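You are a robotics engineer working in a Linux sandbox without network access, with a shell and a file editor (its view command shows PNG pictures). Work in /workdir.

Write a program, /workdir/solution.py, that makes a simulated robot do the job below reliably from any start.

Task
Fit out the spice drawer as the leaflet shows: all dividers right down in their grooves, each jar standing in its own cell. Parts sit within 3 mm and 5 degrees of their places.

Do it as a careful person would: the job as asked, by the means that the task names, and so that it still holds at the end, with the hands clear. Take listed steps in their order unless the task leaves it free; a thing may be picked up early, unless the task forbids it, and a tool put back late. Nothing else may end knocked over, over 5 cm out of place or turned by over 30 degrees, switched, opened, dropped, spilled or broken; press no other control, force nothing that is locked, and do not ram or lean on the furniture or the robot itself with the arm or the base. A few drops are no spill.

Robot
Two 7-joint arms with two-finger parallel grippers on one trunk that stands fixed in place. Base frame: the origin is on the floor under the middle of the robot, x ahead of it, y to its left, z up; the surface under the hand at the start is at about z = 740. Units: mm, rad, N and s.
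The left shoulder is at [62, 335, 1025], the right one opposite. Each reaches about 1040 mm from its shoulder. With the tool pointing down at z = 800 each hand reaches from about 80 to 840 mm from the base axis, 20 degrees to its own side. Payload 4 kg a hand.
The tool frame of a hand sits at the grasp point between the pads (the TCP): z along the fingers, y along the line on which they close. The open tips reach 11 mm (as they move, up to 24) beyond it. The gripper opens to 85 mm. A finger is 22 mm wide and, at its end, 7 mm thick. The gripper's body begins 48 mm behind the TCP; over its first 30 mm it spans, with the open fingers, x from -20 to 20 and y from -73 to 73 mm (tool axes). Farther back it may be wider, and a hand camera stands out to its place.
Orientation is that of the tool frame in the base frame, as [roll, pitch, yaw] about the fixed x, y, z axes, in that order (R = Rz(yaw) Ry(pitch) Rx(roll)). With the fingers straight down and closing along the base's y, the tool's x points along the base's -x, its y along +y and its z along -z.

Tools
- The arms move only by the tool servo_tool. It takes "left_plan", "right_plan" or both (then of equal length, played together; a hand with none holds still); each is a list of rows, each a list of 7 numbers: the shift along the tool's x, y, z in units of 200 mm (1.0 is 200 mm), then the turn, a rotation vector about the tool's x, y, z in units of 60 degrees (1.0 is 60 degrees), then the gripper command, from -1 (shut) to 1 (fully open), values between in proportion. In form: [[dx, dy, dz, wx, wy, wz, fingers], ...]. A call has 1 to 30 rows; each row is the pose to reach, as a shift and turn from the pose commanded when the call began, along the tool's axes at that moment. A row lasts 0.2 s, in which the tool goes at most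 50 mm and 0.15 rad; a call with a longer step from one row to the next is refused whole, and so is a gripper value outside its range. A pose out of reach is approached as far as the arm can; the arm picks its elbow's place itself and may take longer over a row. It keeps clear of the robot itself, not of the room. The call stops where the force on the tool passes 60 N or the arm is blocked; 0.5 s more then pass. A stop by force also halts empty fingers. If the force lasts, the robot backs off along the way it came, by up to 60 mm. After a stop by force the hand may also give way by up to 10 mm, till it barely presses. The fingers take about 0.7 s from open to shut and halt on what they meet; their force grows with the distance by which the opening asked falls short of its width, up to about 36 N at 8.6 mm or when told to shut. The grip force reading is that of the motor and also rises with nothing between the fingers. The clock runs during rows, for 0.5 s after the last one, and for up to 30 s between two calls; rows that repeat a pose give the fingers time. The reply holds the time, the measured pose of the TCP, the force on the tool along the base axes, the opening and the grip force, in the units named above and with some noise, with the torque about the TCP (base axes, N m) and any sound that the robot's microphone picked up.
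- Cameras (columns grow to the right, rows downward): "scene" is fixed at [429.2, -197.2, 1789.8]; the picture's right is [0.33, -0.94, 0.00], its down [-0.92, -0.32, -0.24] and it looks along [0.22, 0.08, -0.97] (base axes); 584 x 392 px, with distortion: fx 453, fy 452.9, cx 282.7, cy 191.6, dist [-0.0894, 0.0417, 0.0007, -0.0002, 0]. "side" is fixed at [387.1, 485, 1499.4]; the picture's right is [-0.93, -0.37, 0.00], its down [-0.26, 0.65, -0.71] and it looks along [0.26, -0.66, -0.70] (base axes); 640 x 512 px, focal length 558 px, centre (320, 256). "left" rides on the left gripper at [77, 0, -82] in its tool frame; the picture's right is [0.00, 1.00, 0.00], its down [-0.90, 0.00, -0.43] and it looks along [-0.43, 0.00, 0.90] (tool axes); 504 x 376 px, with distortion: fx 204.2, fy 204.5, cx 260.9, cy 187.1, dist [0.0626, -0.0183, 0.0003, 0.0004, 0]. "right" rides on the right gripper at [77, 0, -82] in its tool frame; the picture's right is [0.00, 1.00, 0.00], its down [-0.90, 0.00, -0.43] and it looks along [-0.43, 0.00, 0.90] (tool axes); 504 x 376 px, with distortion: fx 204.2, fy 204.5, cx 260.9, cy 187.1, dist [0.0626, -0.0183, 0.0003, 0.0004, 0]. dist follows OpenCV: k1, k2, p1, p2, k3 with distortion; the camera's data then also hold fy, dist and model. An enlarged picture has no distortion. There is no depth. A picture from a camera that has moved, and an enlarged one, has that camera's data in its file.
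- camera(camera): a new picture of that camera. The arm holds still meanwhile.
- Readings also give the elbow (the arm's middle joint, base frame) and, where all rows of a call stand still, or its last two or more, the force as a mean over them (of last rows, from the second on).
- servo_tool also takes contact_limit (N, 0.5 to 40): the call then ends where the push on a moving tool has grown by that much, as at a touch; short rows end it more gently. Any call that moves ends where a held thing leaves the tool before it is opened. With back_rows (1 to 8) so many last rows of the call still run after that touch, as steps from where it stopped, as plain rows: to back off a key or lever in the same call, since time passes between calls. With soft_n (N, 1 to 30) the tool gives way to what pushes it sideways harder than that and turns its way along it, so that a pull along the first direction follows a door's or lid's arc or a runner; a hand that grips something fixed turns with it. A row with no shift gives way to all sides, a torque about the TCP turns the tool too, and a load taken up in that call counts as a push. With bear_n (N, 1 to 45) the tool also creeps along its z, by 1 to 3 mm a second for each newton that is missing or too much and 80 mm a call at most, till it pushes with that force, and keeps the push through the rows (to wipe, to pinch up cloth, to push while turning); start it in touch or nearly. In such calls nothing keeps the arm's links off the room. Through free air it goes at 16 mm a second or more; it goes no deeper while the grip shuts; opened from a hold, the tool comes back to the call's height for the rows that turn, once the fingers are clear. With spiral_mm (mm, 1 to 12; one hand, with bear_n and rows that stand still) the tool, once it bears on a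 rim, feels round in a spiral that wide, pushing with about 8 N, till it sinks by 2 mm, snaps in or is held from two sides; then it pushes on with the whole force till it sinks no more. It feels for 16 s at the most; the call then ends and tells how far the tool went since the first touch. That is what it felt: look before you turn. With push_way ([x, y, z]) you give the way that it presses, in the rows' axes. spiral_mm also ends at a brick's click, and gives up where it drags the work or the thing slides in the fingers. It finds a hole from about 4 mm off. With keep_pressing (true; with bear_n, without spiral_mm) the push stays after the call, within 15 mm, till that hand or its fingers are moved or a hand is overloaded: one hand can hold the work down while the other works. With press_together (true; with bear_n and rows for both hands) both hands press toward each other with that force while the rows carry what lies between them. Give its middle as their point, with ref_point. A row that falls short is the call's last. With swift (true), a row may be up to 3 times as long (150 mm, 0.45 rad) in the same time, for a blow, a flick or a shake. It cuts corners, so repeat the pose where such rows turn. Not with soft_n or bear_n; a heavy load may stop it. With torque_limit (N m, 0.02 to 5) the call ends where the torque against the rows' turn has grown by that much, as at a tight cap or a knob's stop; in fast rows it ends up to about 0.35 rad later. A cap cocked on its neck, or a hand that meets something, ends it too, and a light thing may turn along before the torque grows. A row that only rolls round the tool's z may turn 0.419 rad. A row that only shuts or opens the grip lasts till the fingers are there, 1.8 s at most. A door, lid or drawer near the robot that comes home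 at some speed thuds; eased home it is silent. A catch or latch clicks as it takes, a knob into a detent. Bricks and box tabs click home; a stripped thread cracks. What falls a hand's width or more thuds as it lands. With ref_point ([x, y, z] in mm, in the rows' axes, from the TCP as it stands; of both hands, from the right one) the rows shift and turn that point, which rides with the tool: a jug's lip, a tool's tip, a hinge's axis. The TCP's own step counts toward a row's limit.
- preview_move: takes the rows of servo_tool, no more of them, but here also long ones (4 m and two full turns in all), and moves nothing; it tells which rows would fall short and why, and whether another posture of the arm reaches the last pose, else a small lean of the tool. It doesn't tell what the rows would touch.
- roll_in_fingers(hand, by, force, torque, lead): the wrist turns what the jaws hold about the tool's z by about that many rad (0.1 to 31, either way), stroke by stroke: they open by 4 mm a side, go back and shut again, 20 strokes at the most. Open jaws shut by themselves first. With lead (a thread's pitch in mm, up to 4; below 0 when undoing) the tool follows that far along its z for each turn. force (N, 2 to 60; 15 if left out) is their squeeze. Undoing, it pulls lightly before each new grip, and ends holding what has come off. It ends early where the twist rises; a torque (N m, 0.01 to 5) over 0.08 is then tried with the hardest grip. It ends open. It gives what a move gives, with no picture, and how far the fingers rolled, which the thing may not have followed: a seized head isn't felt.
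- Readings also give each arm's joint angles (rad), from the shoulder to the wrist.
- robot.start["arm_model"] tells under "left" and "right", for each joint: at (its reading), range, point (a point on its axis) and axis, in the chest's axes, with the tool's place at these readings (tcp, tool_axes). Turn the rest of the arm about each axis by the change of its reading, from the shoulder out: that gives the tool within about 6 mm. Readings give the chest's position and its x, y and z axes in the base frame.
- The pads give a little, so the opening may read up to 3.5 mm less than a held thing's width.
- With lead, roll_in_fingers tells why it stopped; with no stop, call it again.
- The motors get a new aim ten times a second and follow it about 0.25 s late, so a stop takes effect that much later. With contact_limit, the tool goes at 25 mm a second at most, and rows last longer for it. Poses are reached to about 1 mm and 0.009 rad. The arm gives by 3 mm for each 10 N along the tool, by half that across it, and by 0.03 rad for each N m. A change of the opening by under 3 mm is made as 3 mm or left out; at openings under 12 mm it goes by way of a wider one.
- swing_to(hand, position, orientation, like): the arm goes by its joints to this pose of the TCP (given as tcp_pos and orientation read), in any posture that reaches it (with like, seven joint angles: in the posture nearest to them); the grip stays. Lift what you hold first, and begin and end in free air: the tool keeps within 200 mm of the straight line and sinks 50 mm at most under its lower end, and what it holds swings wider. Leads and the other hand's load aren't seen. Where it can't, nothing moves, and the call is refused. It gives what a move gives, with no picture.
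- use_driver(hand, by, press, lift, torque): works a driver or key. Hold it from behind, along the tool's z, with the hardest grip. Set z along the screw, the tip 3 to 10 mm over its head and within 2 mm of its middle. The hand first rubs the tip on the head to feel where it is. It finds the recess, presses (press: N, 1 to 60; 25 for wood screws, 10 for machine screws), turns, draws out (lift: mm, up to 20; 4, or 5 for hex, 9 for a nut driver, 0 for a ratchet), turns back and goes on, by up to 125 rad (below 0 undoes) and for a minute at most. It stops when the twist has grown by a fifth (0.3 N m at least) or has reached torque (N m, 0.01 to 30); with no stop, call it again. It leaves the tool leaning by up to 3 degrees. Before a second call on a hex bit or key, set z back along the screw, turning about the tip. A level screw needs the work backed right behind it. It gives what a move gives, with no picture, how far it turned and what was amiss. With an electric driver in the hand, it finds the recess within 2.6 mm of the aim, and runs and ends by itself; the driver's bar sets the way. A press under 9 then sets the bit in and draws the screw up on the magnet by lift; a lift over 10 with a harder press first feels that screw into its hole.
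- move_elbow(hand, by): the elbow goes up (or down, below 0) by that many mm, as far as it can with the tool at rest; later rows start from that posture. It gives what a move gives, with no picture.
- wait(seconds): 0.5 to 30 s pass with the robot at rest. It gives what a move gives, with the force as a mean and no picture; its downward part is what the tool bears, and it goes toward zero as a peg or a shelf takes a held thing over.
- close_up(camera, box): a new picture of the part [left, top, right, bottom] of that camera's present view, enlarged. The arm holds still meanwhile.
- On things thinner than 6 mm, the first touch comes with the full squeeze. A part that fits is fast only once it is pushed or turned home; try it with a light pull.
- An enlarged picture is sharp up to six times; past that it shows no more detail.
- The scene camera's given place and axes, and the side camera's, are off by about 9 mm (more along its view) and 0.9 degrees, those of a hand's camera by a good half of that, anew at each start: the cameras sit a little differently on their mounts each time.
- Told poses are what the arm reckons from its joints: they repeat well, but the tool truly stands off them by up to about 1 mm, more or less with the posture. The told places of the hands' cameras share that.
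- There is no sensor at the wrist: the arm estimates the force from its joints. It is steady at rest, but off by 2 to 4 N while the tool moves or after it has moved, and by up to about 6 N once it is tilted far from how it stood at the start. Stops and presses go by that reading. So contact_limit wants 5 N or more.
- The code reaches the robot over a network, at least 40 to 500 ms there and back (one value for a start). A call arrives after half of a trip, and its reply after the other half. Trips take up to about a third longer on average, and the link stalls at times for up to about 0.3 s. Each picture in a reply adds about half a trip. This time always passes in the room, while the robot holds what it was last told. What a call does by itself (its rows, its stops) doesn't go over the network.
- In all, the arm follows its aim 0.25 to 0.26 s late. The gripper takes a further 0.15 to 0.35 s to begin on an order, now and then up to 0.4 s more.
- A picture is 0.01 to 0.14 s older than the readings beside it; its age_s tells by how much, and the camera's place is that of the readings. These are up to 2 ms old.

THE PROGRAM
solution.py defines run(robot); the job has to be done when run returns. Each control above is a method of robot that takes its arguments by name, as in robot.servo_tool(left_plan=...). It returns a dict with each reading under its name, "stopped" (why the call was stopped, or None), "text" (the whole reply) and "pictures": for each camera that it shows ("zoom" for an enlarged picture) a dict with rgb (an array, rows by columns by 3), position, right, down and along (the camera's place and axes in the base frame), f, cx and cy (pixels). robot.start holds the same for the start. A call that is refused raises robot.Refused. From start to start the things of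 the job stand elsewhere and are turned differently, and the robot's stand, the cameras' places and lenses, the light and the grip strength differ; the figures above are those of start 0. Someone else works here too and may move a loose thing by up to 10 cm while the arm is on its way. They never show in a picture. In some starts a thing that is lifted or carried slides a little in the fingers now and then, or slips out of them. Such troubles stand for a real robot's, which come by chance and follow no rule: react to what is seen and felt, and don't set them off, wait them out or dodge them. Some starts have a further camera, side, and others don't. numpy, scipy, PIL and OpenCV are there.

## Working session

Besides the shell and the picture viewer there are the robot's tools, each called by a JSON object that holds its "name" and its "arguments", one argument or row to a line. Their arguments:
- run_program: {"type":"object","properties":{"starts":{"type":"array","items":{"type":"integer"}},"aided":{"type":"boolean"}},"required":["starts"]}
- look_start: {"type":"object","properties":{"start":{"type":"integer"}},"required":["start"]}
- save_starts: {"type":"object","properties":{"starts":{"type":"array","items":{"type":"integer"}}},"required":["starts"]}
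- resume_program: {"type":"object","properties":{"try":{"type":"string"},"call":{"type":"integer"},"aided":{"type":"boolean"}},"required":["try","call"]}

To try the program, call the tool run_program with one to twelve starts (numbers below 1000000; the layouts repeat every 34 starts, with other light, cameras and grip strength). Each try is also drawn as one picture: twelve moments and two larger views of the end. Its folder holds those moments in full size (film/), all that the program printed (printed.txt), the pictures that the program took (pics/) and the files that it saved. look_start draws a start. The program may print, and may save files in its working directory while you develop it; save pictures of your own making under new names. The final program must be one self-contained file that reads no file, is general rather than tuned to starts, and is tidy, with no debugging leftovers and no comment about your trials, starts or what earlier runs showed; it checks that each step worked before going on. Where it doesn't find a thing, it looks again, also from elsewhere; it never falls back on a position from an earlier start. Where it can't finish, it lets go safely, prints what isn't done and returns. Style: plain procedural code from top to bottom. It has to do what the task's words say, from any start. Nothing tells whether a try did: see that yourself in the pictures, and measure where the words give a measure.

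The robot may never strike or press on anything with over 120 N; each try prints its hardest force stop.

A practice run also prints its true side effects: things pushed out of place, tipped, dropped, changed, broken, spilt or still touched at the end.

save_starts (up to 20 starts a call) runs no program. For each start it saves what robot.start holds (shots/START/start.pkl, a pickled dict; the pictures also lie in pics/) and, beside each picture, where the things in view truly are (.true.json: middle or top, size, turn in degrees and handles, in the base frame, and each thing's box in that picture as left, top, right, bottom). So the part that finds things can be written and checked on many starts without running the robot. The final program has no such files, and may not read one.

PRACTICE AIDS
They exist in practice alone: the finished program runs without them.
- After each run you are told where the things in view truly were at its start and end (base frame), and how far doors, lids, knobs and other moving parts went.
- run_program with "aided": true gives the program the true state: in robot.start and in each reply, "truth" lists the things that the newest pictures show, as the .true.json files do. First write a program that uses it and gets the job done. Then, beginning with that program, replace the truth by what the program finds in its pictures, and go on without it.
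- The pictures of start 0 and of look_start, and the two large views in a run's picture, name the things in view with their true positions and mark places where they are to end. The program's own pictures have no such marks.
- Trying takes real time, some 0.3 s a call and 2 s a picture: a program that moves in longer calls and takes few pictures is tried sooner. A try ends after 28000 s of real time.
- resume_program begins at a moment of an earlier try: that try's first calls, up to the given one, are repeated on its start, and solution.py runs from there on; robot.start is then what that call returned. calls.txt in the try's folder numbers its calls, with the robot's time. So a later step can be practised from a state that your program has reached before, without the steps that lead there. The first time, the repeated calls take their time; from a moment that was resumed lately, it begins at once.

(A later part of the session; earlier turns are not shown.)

```bash
cd /workdir; cat > tmp/ls2.py <<'E'
import json,pickle,glob,os
import numpy as np, cv2
ims=[]
for s in range(34):
    th={}
    for f in glob.glob(f'shots/{s}/pics/*.true.json'):
        for t in json.load(open(f))['things']:
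            k=(t['name'],tuple(t['centre']))
            th[k]=t
    d=pickle.load(open(f'shots/{s}/start.pkl','rb'))
    T=list(th.values())
    L=[t for t in T if t['name']=='long divider'];S=[t for t in T if t['name']=='short divider'];D=[t for t in T if t['name']=='spice drawer'][0]
    print(s,len(L),len(S),'L',np.mean([t['centre'][:2] for t in L],0).round(),L[0]['yaw'],L[0]['size'],'S',np.mean([t['centre'][:2] for t in S],0).round(),'D',D['centre'],D['yaw'],D['size'],[ (t['name'][:3],t['centre'][:2]) for t in sorted(T,key=lambda t:-t['centre'][0]) if 'jar' in t['name']], 'side' in d['pictures'])
    im=d['pictures']['scene']['rgb'][:,:,::-1].copy()
    im=cv2.resize(im,(584,392))
    cv2.putText(im,str(s),(5,25),0,0.8,(0,255,255),2)
    ims.append(im)
for k in range(3):
    sub=ims[k*12:(k+1)*12]
    while len(sub)<12: sub.append(np.zeros_like(ims[0]))
    cv2.imwrite(f'tmp/m{k}.png',np.vstack([np.hstack(sub[i*3:i*3+3]) for i in range(4)]))
E
python3 tmp/ls2.py
```

```text
0 3 4 L [636.  80.] 3.0 [270.0, 6.0, 56.0] S [ 661. -428.] D [608.0, -152.0, 800.0] -2.0 [314.0, 274.0, 92.0] [('chi', [745.0, 194.0]), ('mus', [669.0, 190.0]), ('par', [593.0, 187.0]), ('pep', [505.0, 165.0])] True
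1 3 4 L [694. 143.] 1.0 [270.0, 6.0, 56.0] S [ 704. -364.] D [704.0, -100.0, 800.0] -89.0 [314.0, 274.0, 92.0] [('chi', [814.0, 236.0]), ('mus', [730.0, 253.0]), ('par', [654.0, 251.0]), ('pep', [558.0, 267.0])] True
2 3 4 L [639. 155.] -1.0 [270.0, 6.0, 56.0] S [ 631. -352.] D [670.0, -91.0, 800.0] -79.0 [314.0, 274.0, 92.0] [('chi', [755.0, 262.0]), ('mus', [679.0, 263.0]), ('par', [603.0, 264.0]), ('pep', [519.0, 245.0])] True
3 3 4 L [744. 277.] -2.0 [270.0, 6.0, 56.0] S [ 726. -230.] D [692.0, 30.0, 800.0] 174.0 [314.0, 274.0, 92.0] [('chi', [862.0, 382.0]), ('mus', [786.0, 385.0]), ('par', [710.0, 388.0]), ('pep', [634.0, 390.0])] True
4 3 4 L [736.  73.] 3.0 [270.0, 6.0, 56.0] S [ 763. -434.] D [708.0, -153.0, 800.0] 96.0 [314.0, 274.0, 92.0] [('chi', [844.0, 188.0]), ('mus', [753.0, 200.0]), ('par', [692.0, 180.0]), ('pep', [616.0, 176.0])] True
5 3 4 L [580. 214.] 3.0 [270.0, 6.0, 56.0] S [ 609. -293.] D [538.0, -30.0, 800.0] -93.0 [314.0, 274.0, 92.0] [('chi', [687.0, 329.0]), ('mus', [611.0, 325.0]), ('par', [535.0, 320.0]), ('pep', [464.0, 296.0])] True
6 3 4 L [682. 225.] 2.0 [270.0, 6.0, 56.0] S [ 699. -282.] D [695.0, -18.0, 800.0] -88.0 [314.0, 274.0, 92.0] [('chi', [793.0, 337.0]), ('mus', [713.0, 352.0]), ('par', [641.0, 332.0]), ('pep', [565.0, 330.0])] True
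7 3 4 L [691. 150.] -1.0 [270.0, 6.0, 56.0] S [ 684. -358.] D [693.0, -93.0, 800.0] -91.0 [314.0, 274.0, 92.0] [('chi', [817.0, 252.0]), ('mus', [731.0, 258.0]), ('par', [655.0, 259.0]), ('pep', [579.0, 260.0])] True
8 3 4 L [685. 193.] 1.0 [270.0, 6.0, 56.0] S [ 692. -314.] D [693.0, -50.0, 800.0] -89.0 [314.0, 274.0, 92.0] [('chi', [797.0, 304.0]), ('mus', [721.0, 302.0]), ('par', [650.0, 289.0]), ('pep', [569.0, 300.0])] True
9 3 4 L [650. 131.] 0.0 [270.0, 6.0, 56.0] S [ 649. -376.] D [655.0, -112.0, 800.0] -90.0 [314.0, 274.0, 92.0] [('chi', [764.0, 240.0]), ('mus', [688.0, 240.0]), ('par', [612.0, 240.0]), ('pep', [536.0, 240.0])] True
10 3 4 L [635. 205.] 3.0 [270.0, 6.0, 56.0] S [ 664. -302.] D [629.0, -61.0, 800.0] 175.0 [314.0, 274.0, 92.0] [('chi', [731.0, 322.0]), ('mus', [667.0, 316.0]), ('par', [591.0, 311.0]), ('pep', [507.0, 287.0])] True
11 3 4 L [583. 198.] 2.0 [270.0, 6.0, 56.0] S [ 598. -310.] D [609.0, -3.0, 800.0] 2.0 [314.0, 274.0, 92.0] [('chi', [694.0, 310.0]), ('mus', [618.0, 308.0]), ('par', [549.0, 315.0]), ('pep', [466.0, 303.0])] True
12 3 4 L [729. 165.] 4.0 [270.0, 6.0, 56.0] S [ 766. -340.] D [752.0, -77.0, 800.0] -86.0 [314.0, 274.0, 92.0] [('chi', [835.0, 282.0]), ('mus', [761.0, 262.0]), ('par', [671.0, 283.0]), ('pep', [608.0, 266.0])] True
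13 3 4 L [707. 121.] 1.0 [270.0, 6.0, 56.0] S [ 716. -386.] D [703.0, -123.0, 800.0] -9.0 [314.0, 274.0, 92.0] [('chi', [812.0, 212.0]), ('mus', [743.0, 231.0]), ('par', [660.0, 223.0]), ('pep', [591.0, 228.0])] True
14 3 4 L [727. 122.] 0.0 [270.0, 6.0, 56.0] S [ 722. -386.] D [736.0, -85.0, 800.0] -4.0 [314.0, 274.0, 92.0] [('chi', [841.0, 230.0]), ('mus', [765.0, 231.0]), ('par', [689.0, 231.0]), ('pep', [613.0, 232.0])] True
15 3 4 L [692. 136.] 1.0 [270.0, 6.0, 56.0] S [ 698. -372.] D [700.0, -106.0, 800.0] -89.0 [314.0, 274.0, 92.0] [('chi', [800.0, 233.0]), ('mus', [728.0, 246.0]), ('par', [652.0, 245.0]), ('pep', [559.0, 252.0])] True
16 3 4 L [704.  83.] 1.0 [270.0, 6.0, 56.0] S [ 716. -424.] D [715.0, -160.0, 800.0] -89.0 [314.0, 274.0, 92.0] [('chi', [816.0, 195.0]), ('mus', [740.0, 193.0]), ('par', [664.0, 191.0]), ('pep', [588.0, 189.0])] True
17 3 4 L [674. 165.] 3.0 [270.0, 6.0, 56.0] S [ 699. -342.] D [691.0, -77.0, 800.0] -87.0 [314.0, 274.0, 92.0] [('chi', [782.0, 280.0]), ('mus', [694.0, 289.0]), ('par', [627.0, 250.0]), ('pep', [554.0, 268.0])] True
18 3 4 L [724. 228.] 1.0 [270.0, 6.0, 56.0] S [ 731. -280.] D [732.0, -15.0, 800.0] -89.0 [314.0, 274.0, 92.0] [('chi', [836.0, 338.0]), ('mus', [760.0, 337.0]), ('par', [682.0, 320.0]), ('pep', [608.0, 335.0])] True
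19 3 4 L [635. 236.] 2.0 [270.0, 6.0, 56.0] S [ 656. -270.] D [640.0, -26.0, 800.0] -91.0 [314.0, 274.0, 92.0] [('chi', [745.0, 350.0]), ('mus', [669.0, 347.0]), ('par', [593.0, 344.0]), ('pep', [515.0, 326.0])] True
20 3 4 L [628. 121.] 1.0 [270.0, 6.0, 56.0] S [ 640. -386.] D [639.0, -121.0, 800.0] -89.0 [314.0, 274.0, 92.0] [('chi', [739.0, 233.0]), ('mus', [662.0, 215.0]), ('par', [587.0, 229.0]), ('pep', [509.0, 209.0])] True
21 3 4 L [628. 226.] 1.0 [270.0, 6.0, 56.0] S [ 637. -282.] D [611.0, -17.0, 800.0] 85.0 [314.0, 274.0, 92.0] [('chi', [734.0, 315.0]), ('mus', [663.0, 352.0]), ('par', [588.0, 334.0]), ('pep', [512.0, 333.0])] True
22 3 4 L [599. 115.] 0.0 [270.0, 6.0, 56.0] S [ 602. -392.] D [599.0, -112.0, 800.0] -91.0 [314.0, 274.0, 92.0] [('chi', [713.0, 225.0]), ('mus', [637.0, 224.0]), ('par', [561.0, 224.0]), ('pep', [467.0, 237.0])] True
23 3 4 L [634. 150.] 3.0 [270.0, 6.0, 56.0] S [ 656. -356.] D [620.0, -104.0, 800.0] -167.0 [314.0, 274.0, 92.0] [('chi', [743.0, 264.0]), ('mus', [667.0, 261.0]), ('par', [591.0, 257.0]), ('pep', [515.0, 254.0])] True
24 3 4 L [638. 155.] 1.0 [270.0, 6.0, 56.0] S [ 647. -352.] D [648.0, -88.0, 800.0] -89.0 [314.0, 274.0, 92.0] [('chi', [751.0, 266.0]), ('mus', [675.0, 265.0]), ('par', [585.0, 257.0]), ('pep', [505.0, 264.0])] True
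25 3 4 L [576. 147.] 1.0 [270.0, 6.0, 56.0] S [ 580. -360.] D [543.0, -99.0, 800.0] 172.0 [314.0, 274.0, 92.0] [('chi', [689.0, 257.0]), ('mus', [613.0, 257.0]), ('par', [537.0, 256.0]), ('pep', [461.0, 255.0])] True
26 3 4 L [732. 195.] -1.0 [270.0, 6.0, 56.0] S [ 728. -312.] D [735.0, -48.0, 800.0] -91.0 [314.0, 274.0, 92.0] [('chi', [842.0, 283.0]), ('mus', [769.0, 316.0]), ('par', [695.0, 304.0]), ('pep', [634.0, 303.0])] True
27 3 4 L [665. 284.] -1.0 [270.0, 6.0, 56.0] S [ 652. -224.] D [664.0, 41.0, 800.0] -91.0 [314.0, 274.0, 92.0] [('chi', [768.0, 382.0]), ('mus', [706.0, 392.0]), ('par', [630.0, 394.0]), ('pep', [554.0, 396.0])] True
28 3 4 L [693. 212.] -2.0 [270.0, 6.0, 56.0] S [ 672. -294.] D [626.0, -23.0, 800.0] 88.0 [314.0, 274.0, 92.0] [('chi', [812.0, 316.0]), ('mus', [736.0, 320.0]), ('par', [660.0, 323.0]), ('pep', [564.0, 329.0])] True
29 3 4 L [691. 187.] 3.0 [270.0, 6.0, 56.0] S [ 715. -320.] D [707.0, -56.0, 800.0] -87.0 [314.0, 274.0, 92.0] [('chi', [800.0, 301.0]), ('mus', [724.0, 298.0]), ('par', [648.0, 294.0]), ('pep', [572.0, 290.0])] True
30 3 4 L [573.  96.] 1.0 [270.0, 6.0, 56.0] S [ 586. -412.] D [584.0, -147.0, 800.0] -89.0 [314.0, 274.0, 92.0] [('chi', [667.0, 219.0]), ('mus', [598.0, 192.0]), ('par', [532.0, 204.0]), ('pep', [456.0, 202.0])] True
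31 3 4 L [634. 150.] 1.0 [270.0, 6.0, 56.0] S [ 646. -358.] D [645.0, -93.0, 800.0] -89.0 [314.0, 274.0, 92.0] [('chi', [745.0, 262.0]), ('mus', [678.0, 252.0]), ('par', [593.0, 258.0]), ('pep', [518.0, 257.0])] True
32 3 4 L [596. 165.] 0.0 [270.0, 6.0, 56.0] S [ 600. -342.] D [603.0, -78.0, 800.0] -90.0 [314.0, 274.0, 92.0] [('chi', [709.0, 275.0]), ('mus', [632.0, 292.0]), ('par', [557.0, 274.0]), ('pep', [481.0, 273.0])] True
33 3 4 L [690. 173.] 3.0 [270.0, 6.0, 56.0] S [ 716. -334.] D [688.0, -66.0, 800.0] -173.0 [314.0, 274.0, 92.0] [('chi', [798.0, 288.0]), ('mus', [722.0, 284.0]), ('par', [646.0, 280.0]), ('pep', [570.0, 276.0])] True
```

View /workdir/tmp/m0.png

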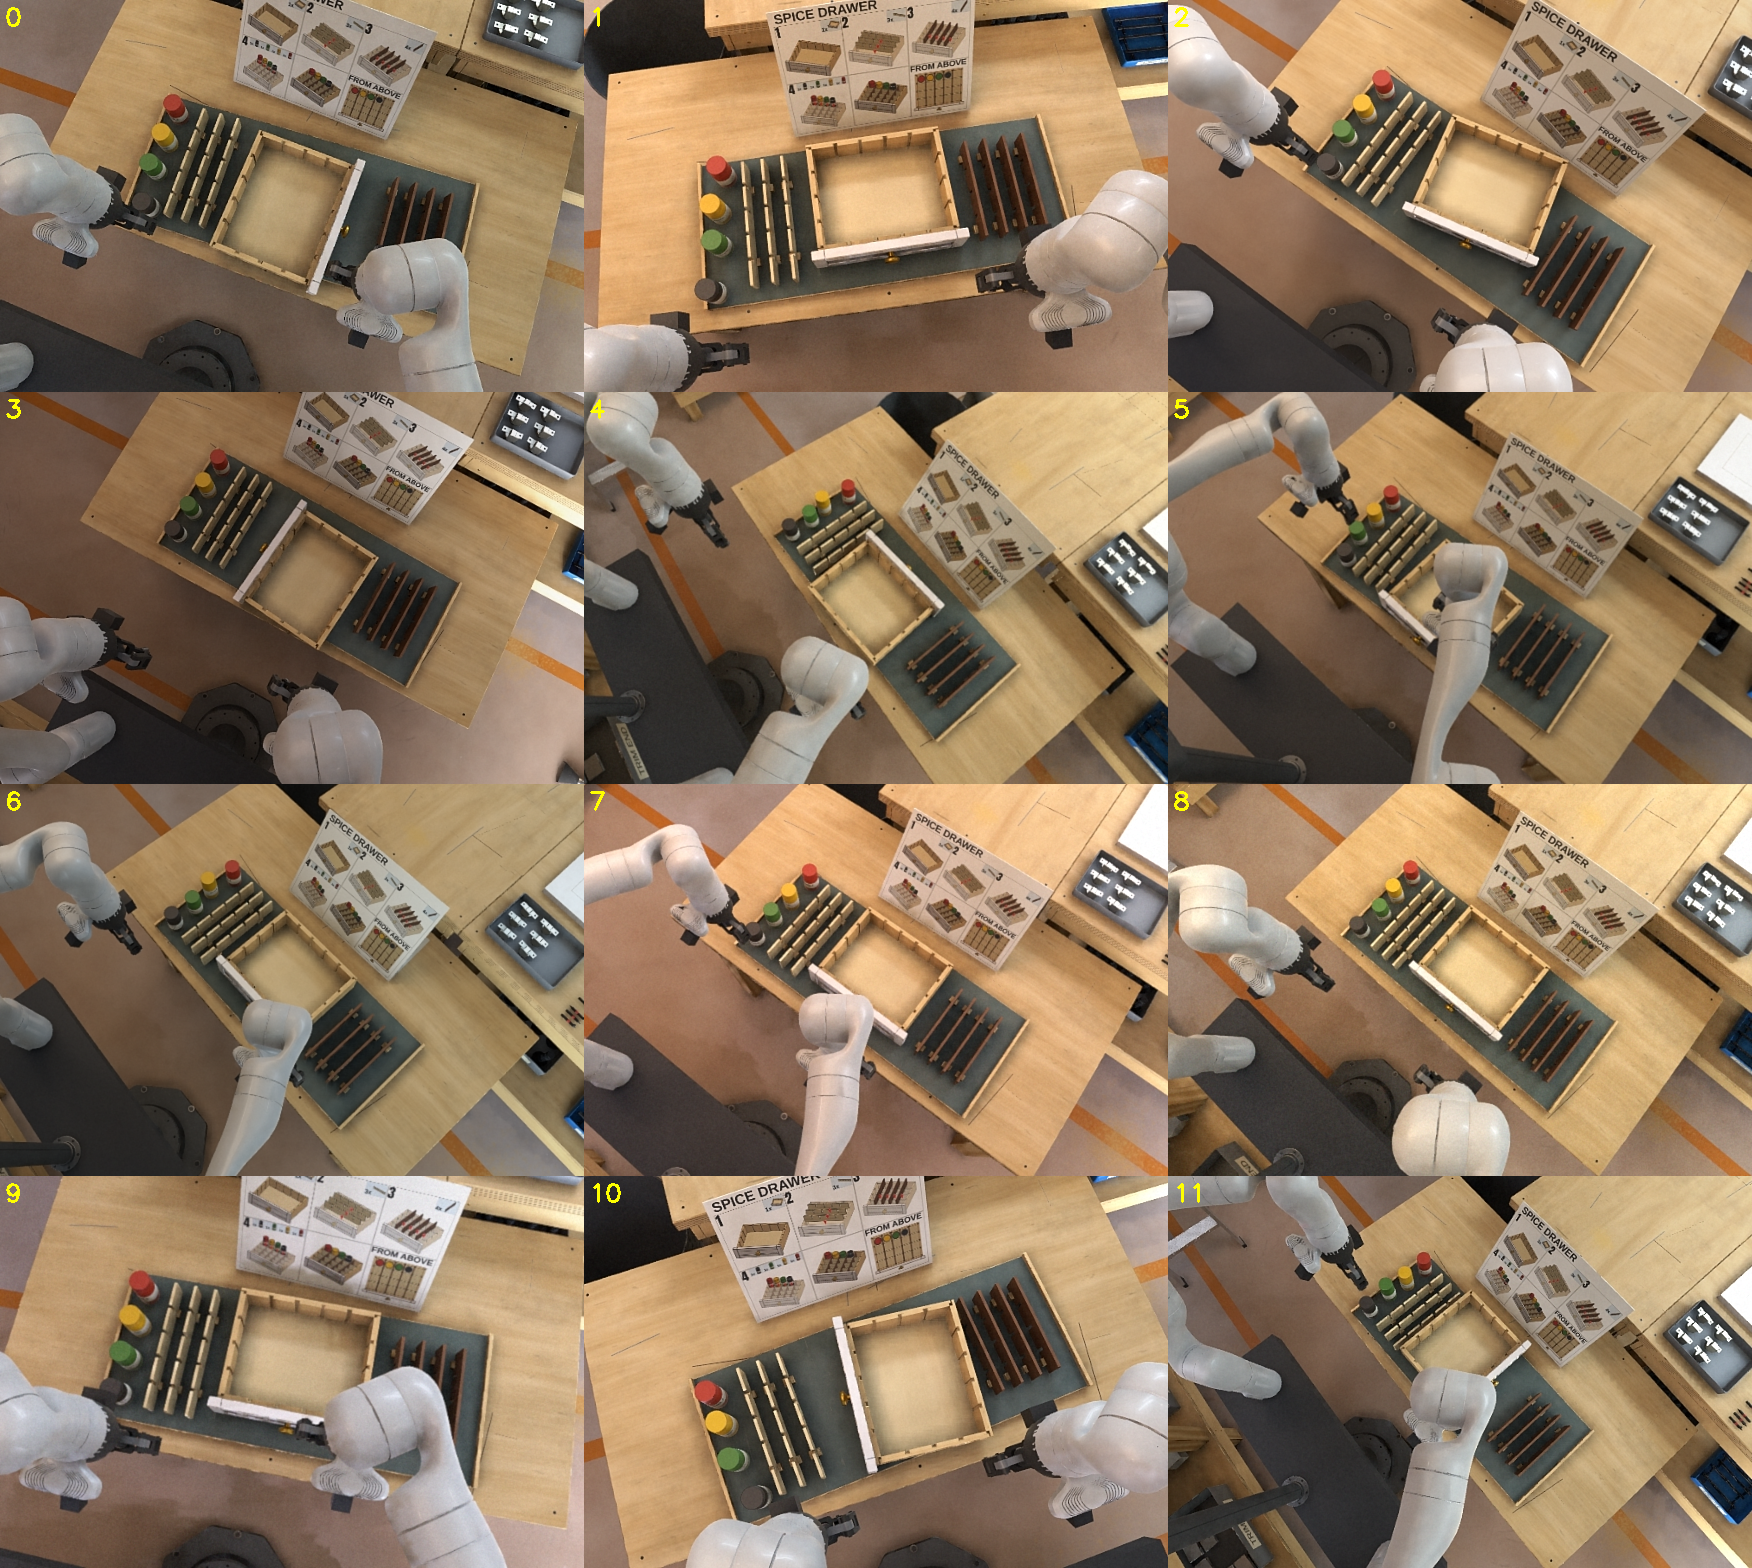

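```bash
cd /workdir; cat > solution.py <<'E'
import numpy as np, pickle
def run(robot):
    print(robot.start.get('truth'))
    r=robot.close_up(camera='scene', box=[175,0,400,140])
    print(r['text']); print({k:v for k,v in r['pictures']['zoom'].items() if k!='rgb'}, r['pictures']['zoom']['rgb'].shape)
    r=robot.close_up(camera='scene', box=[290,0,400,70])
    r=robot.close_up(camera='scene', box=[290,55,400,125])
    r=robot.close_up(camera='scene', box=[185,0,295,75])
    r=robot.close_up(camera='scene', box=[195,65,305,135])
    r=robot.close_up(camera='scene', box=[210,115,400,275])
    r=robot.close_up(camera='scene', box=[100,140,240,320])
    r=robot.close_up(camera='scene', box=[360,110,490,250])
E
```

```text
(no output)
```

{"name": "run_program", "arguments": {
  "starts": [1],
  "aided": true
}}

```text
start 1: the program ran to its end; ended at 1 s after 8 calls; force stops 0; side effects: none; picture: runs/003_start1/film.png
truly, at the start (base frame, mm): spice drawer middle [704.0, -100.0, 800.0], turned -89.0 degrees; long divider middle [695.0, 100.0, 782.0], turned 1.0 degrees; long divider middle [694.0, 143.0, 782.0], turned 1.0 degrees; long divider middle [694.0, 186.0, 782.0], turned 1.0 degrees; short divider middle [703.0, -300.0, 782.0], turned 1.0 degrees; short divider middle [704.0, -343.0, 782.0], turned 1.0 degrees; short divider middle [705.0, -386.0, 782.0], turned 1.0 degrees; short divider middle [706.0, -429.0, 782.0], turned 1.0 degrees; chili jar middle [814.0, 236.0, 799.0], turned 84.0 degrees; mustard jar middle [730.0, 253.0, 799.0], turned -97.0 degrees; parsley jar middle [654.0, 251.0, 799.0], turned -85.0 degrees; pepper jar middle [558.0, 267.0, 799.0], turned 55.0 degrees; spice drawer kit board middle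 [699.0, -100.0, 754.0], turned -89.0 degrees
truly, at the end (base frame, mm): spice drawer middle [704.0, -100.0, 800.0], turned -89.0 degrees; long divider middle [695.0, 100.0, 782.0], turned 1.0 degrees; long divider middle [694.0, 143.0, 782.0], turned 1.0 degrees; long divider middle [694.0, 186.0, 782.0], turned 1.0 degrees; short divider middle [703.0, -300.0, 782.0], turned 1.0 degrees; short divider middle [704.0, -343.0, 782.0], turned 1.0 degrees; short divider middle [705.0, -386.0, 782.0], turned 1.0 degrees; short divider middle [706.0, -429.0, 782.0], turned 1.0 degrees; chili jar middle [814.0, 236.0, 799.0], turned 84.0 degrees; mustard jar middle [730.0, 253.0, 799.0], turned -97.0 degrees; parsley jar middle [654.0, 251.0, 799.0], turned -85.0 degrees; pepper jar middle [558.0, 267.0, 799.0], turned 55.0 degrees; spice drawer kit board middle [699.0, -100.0, 754.0], turned -89.0 degrees
[{'name': 'spice drawer', 'centre': [704.0, -100.0, 800.0], 'size': [314.0, 274.0, 92.0], 'yaw': -89.0, 'tilt': 0, 'foot_top_z': [754.0, 846.0]}, {'name': 'long divider', 'centre': [695.0, 100.0, 782.0], 'size': [270.0, 6.0, 56.0], 'yaw': 1.0, 'tilt': 0, 'foot_top_z': [754.0, 810.0]}, {'name': 'long divider', 'centre': [694.0, 143.0, 782.0], 'size': [270.0, 6.0, 56.0], 'yaw': 1.0, 'tilt': 0, 'foot_top_z': [754.0, 810.0]}, {'name': 'long divider', 'centre': [694.0, 186.0, 782.0], 'size': [270.0, 6.0, 56.0], 'yaw': 1.0, 'tilt': 0, 'foot_top_z': [754.0, 810.0]}, {'name': 'short divider', 'centre': [703.0, -300.0, 782.0], 'size': [216.0, 6.0, 56.0], 'yaw': 1.0, 'tilt': 0, 'foot_top_z': [754.0, 810.0]}, {'name': 'short divider', 'centre': [704.0, -343.0, 782.0], 'size': [216.0, 6.0, 56.0], 'yaw': 1.0, 'tilt': 0, 'foot_top_z': [754.0, 810.0]}, {'name': 'short divider', 'centre':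 [705.0, -386.0, 782.0], 'size': [216.0, 6.0, 56.0], 'yaw': 1.0, 'tilt': 0, 'foot_top_z': [754.0, 810.0]}, {'name': 'short divider', 'centre': [706.0, -429.0, 782.0], 'size': [216.0, 6.0, 56.0], 'yaw': 1.0, 'tilt': 0, 'foot_top_z': [754.0, 810.0]}, {'name': 'chili jar', 'centre': [814.0, 236.0, 799.0], 'size': [44.0, 44.0, 90.0], 'yaw': 84.0, 'tilt': 0, 'foot_top_z': [754.0, 844.0]}, {'name': 'mustard jar', 'centre': [730.0, 253.0, 799.0], 'size': [44.0, 44.0, 90.0], 'yaw': -97.0, 'tilt': 0, 'foot_top_z': [754.0, 844.0]}, {'name': 'parsley jar', 'centre': [654.0, 251.0, 799.0], 'size': [44.0, 44.0, 90.0], 'yaw': -85.0, 'tilt': 0, 'foot_top_z': [754.0, 844.0]}, {'name': 'pepper jar', 'centre': [558.0, 267.0, 799.0], 'size': [44.0, 44.0, 90.0], 'yaw': 55.0, 'tilt': 0, 'foot_top_z': [754.0, 844.0]}, {'name': 'spice drawer kit board', 'centre': [699.0, -100.0, 754.0], 'size': [800.0, 330.0, 28.0], 'yaw': -89.0, 'tilt': 0, 'foot_top_z': [740.0, 768.0]}]
2.55 times; it has an f, cx and cy of its own
{'position': array([ 397.6,  -44.2, 1775.9]), 'right': array([-0.1334, -0.9911,  0.    ]), 'down': array([-0.939 ,  0.1263, -0.3198]), 'along': array([ 0.3169, -0.0426, -0.9475]), 'f': 1237.1, 'cx': 279.2, 'cy': 510.3, 'age_s': 0.048} (391, 584, 3)
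```

{"name": "look_start", "arguments": {
  "start": 1
}}

```text
time: 0.0
left_tcp_pos: [421.0, 184.0, 1114.6]
left_orientation: [-3.142, 0.0, 3.14]
left_contact_force: [0.0, 0.0, 0.0]
left_moment: [0.0, 0.0, 0.0]
left_gripper_width: 85.2
left_grip_force: 0.0
left_joint angles: [-0.002, 0.215, -0.492, 1.422, 0.099, 1.529, 2.658]
left_elbow: [146.1, 336.1, 1437.0]
right_tcp_pos: [472.8, -268.0, 1074.6]
right_orientation: [-3.141, 0.0, -3.141]
right_contact_force: [0.0, 0.0, 0.0]
right_moment: [0.0, 0.0, 0.0]
right_gripper_width: 85.2
right_grip_force: 0.0
right_joint angles: [-0.648, 0.607, -1.417, 1.44, 0.599, 1.59, 2.419]
right_elbow: [240.9, -479.9, 1374.0]
chest position: [0.1, 0.0, 1025.0]
chest axes: [[1.0, -0.0002, 0.0], [0.0002, 1.0, 0.0], [0.0, 0.0, 1.0]]
pictures: runs/004_start1/pics/000_scene.png, runs/004_start1/pics/000_right.png, runs/004_start1/pics/000_left.png, runs/004_start1/pics/000_side.png
```

```bash
cd /workdir; ls -R runs/003_start1; cat runs/003_start1/calls.txt; python3 -c "
import cv2,glob,numpy as np
f=sorted(glob.glob('runs/003_start1/pics/*zoom*.png'));print(f)
ims=[cv2.resize(cv2.imread(x),(584,392)) for x in f]
ims.append(ims[0]*0)
cv2.imwrite('tmp/a.png',np.vstack([np.hstack(ims[i*3:i*3+3]) for i in range(3)]))
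"
```

```text
runs/003_start1:
calls.txt
film
film.png
pics
printed.txt
solution.py

runs/003_start1/film:
00_0s.png
01_0s.png
02_0s.png
03_0s.png
04_0s.png
05_0s.png
06_1s.png
07_1s.png
08_1s.png
09_1s.png
10_1s.png
11_1s.png

runs/003_start1/pics:
000_left.json
000_left.png
000_right.json
000_right.png
000_scene.json
000_scene.png
000_side.json
000_side.png
001_zoom.json
001_zoom.png
002_zoom.json
002_zoom.png
003_zoom.json
003_zoom.png
004_zoom.json
004_zoom.png
005_zoom.json
005_zoom.png
006_zoom.json
006_zoom.png
007_zoom.json
007_zoom.png
008_zoom.json
008_zoom.png
1 0.1 s close_up
2 0.1 s close_up
3 0.2 s close_up
4 0.3 s close_up
5 0.4 s close_up
6 0.5 s close_up
7 0.6 s close_up
8 0.7 s close_up
['runs/003_start1/pics/001_zoom.png', 'runs/003_start1/pics/002_zoom.png', 'runs/003_start1/pics/003_zoom.png', 'runs/003_start1/pics/004_zoom.png', 'runs/003_start1/pics/005_zoom.png', 'runs/003_start1/pics/006_zoom.png', 'runs/003_start1/pics/007_zoom.png', 'runs/003_start1/pics/008_zoom.png']
```

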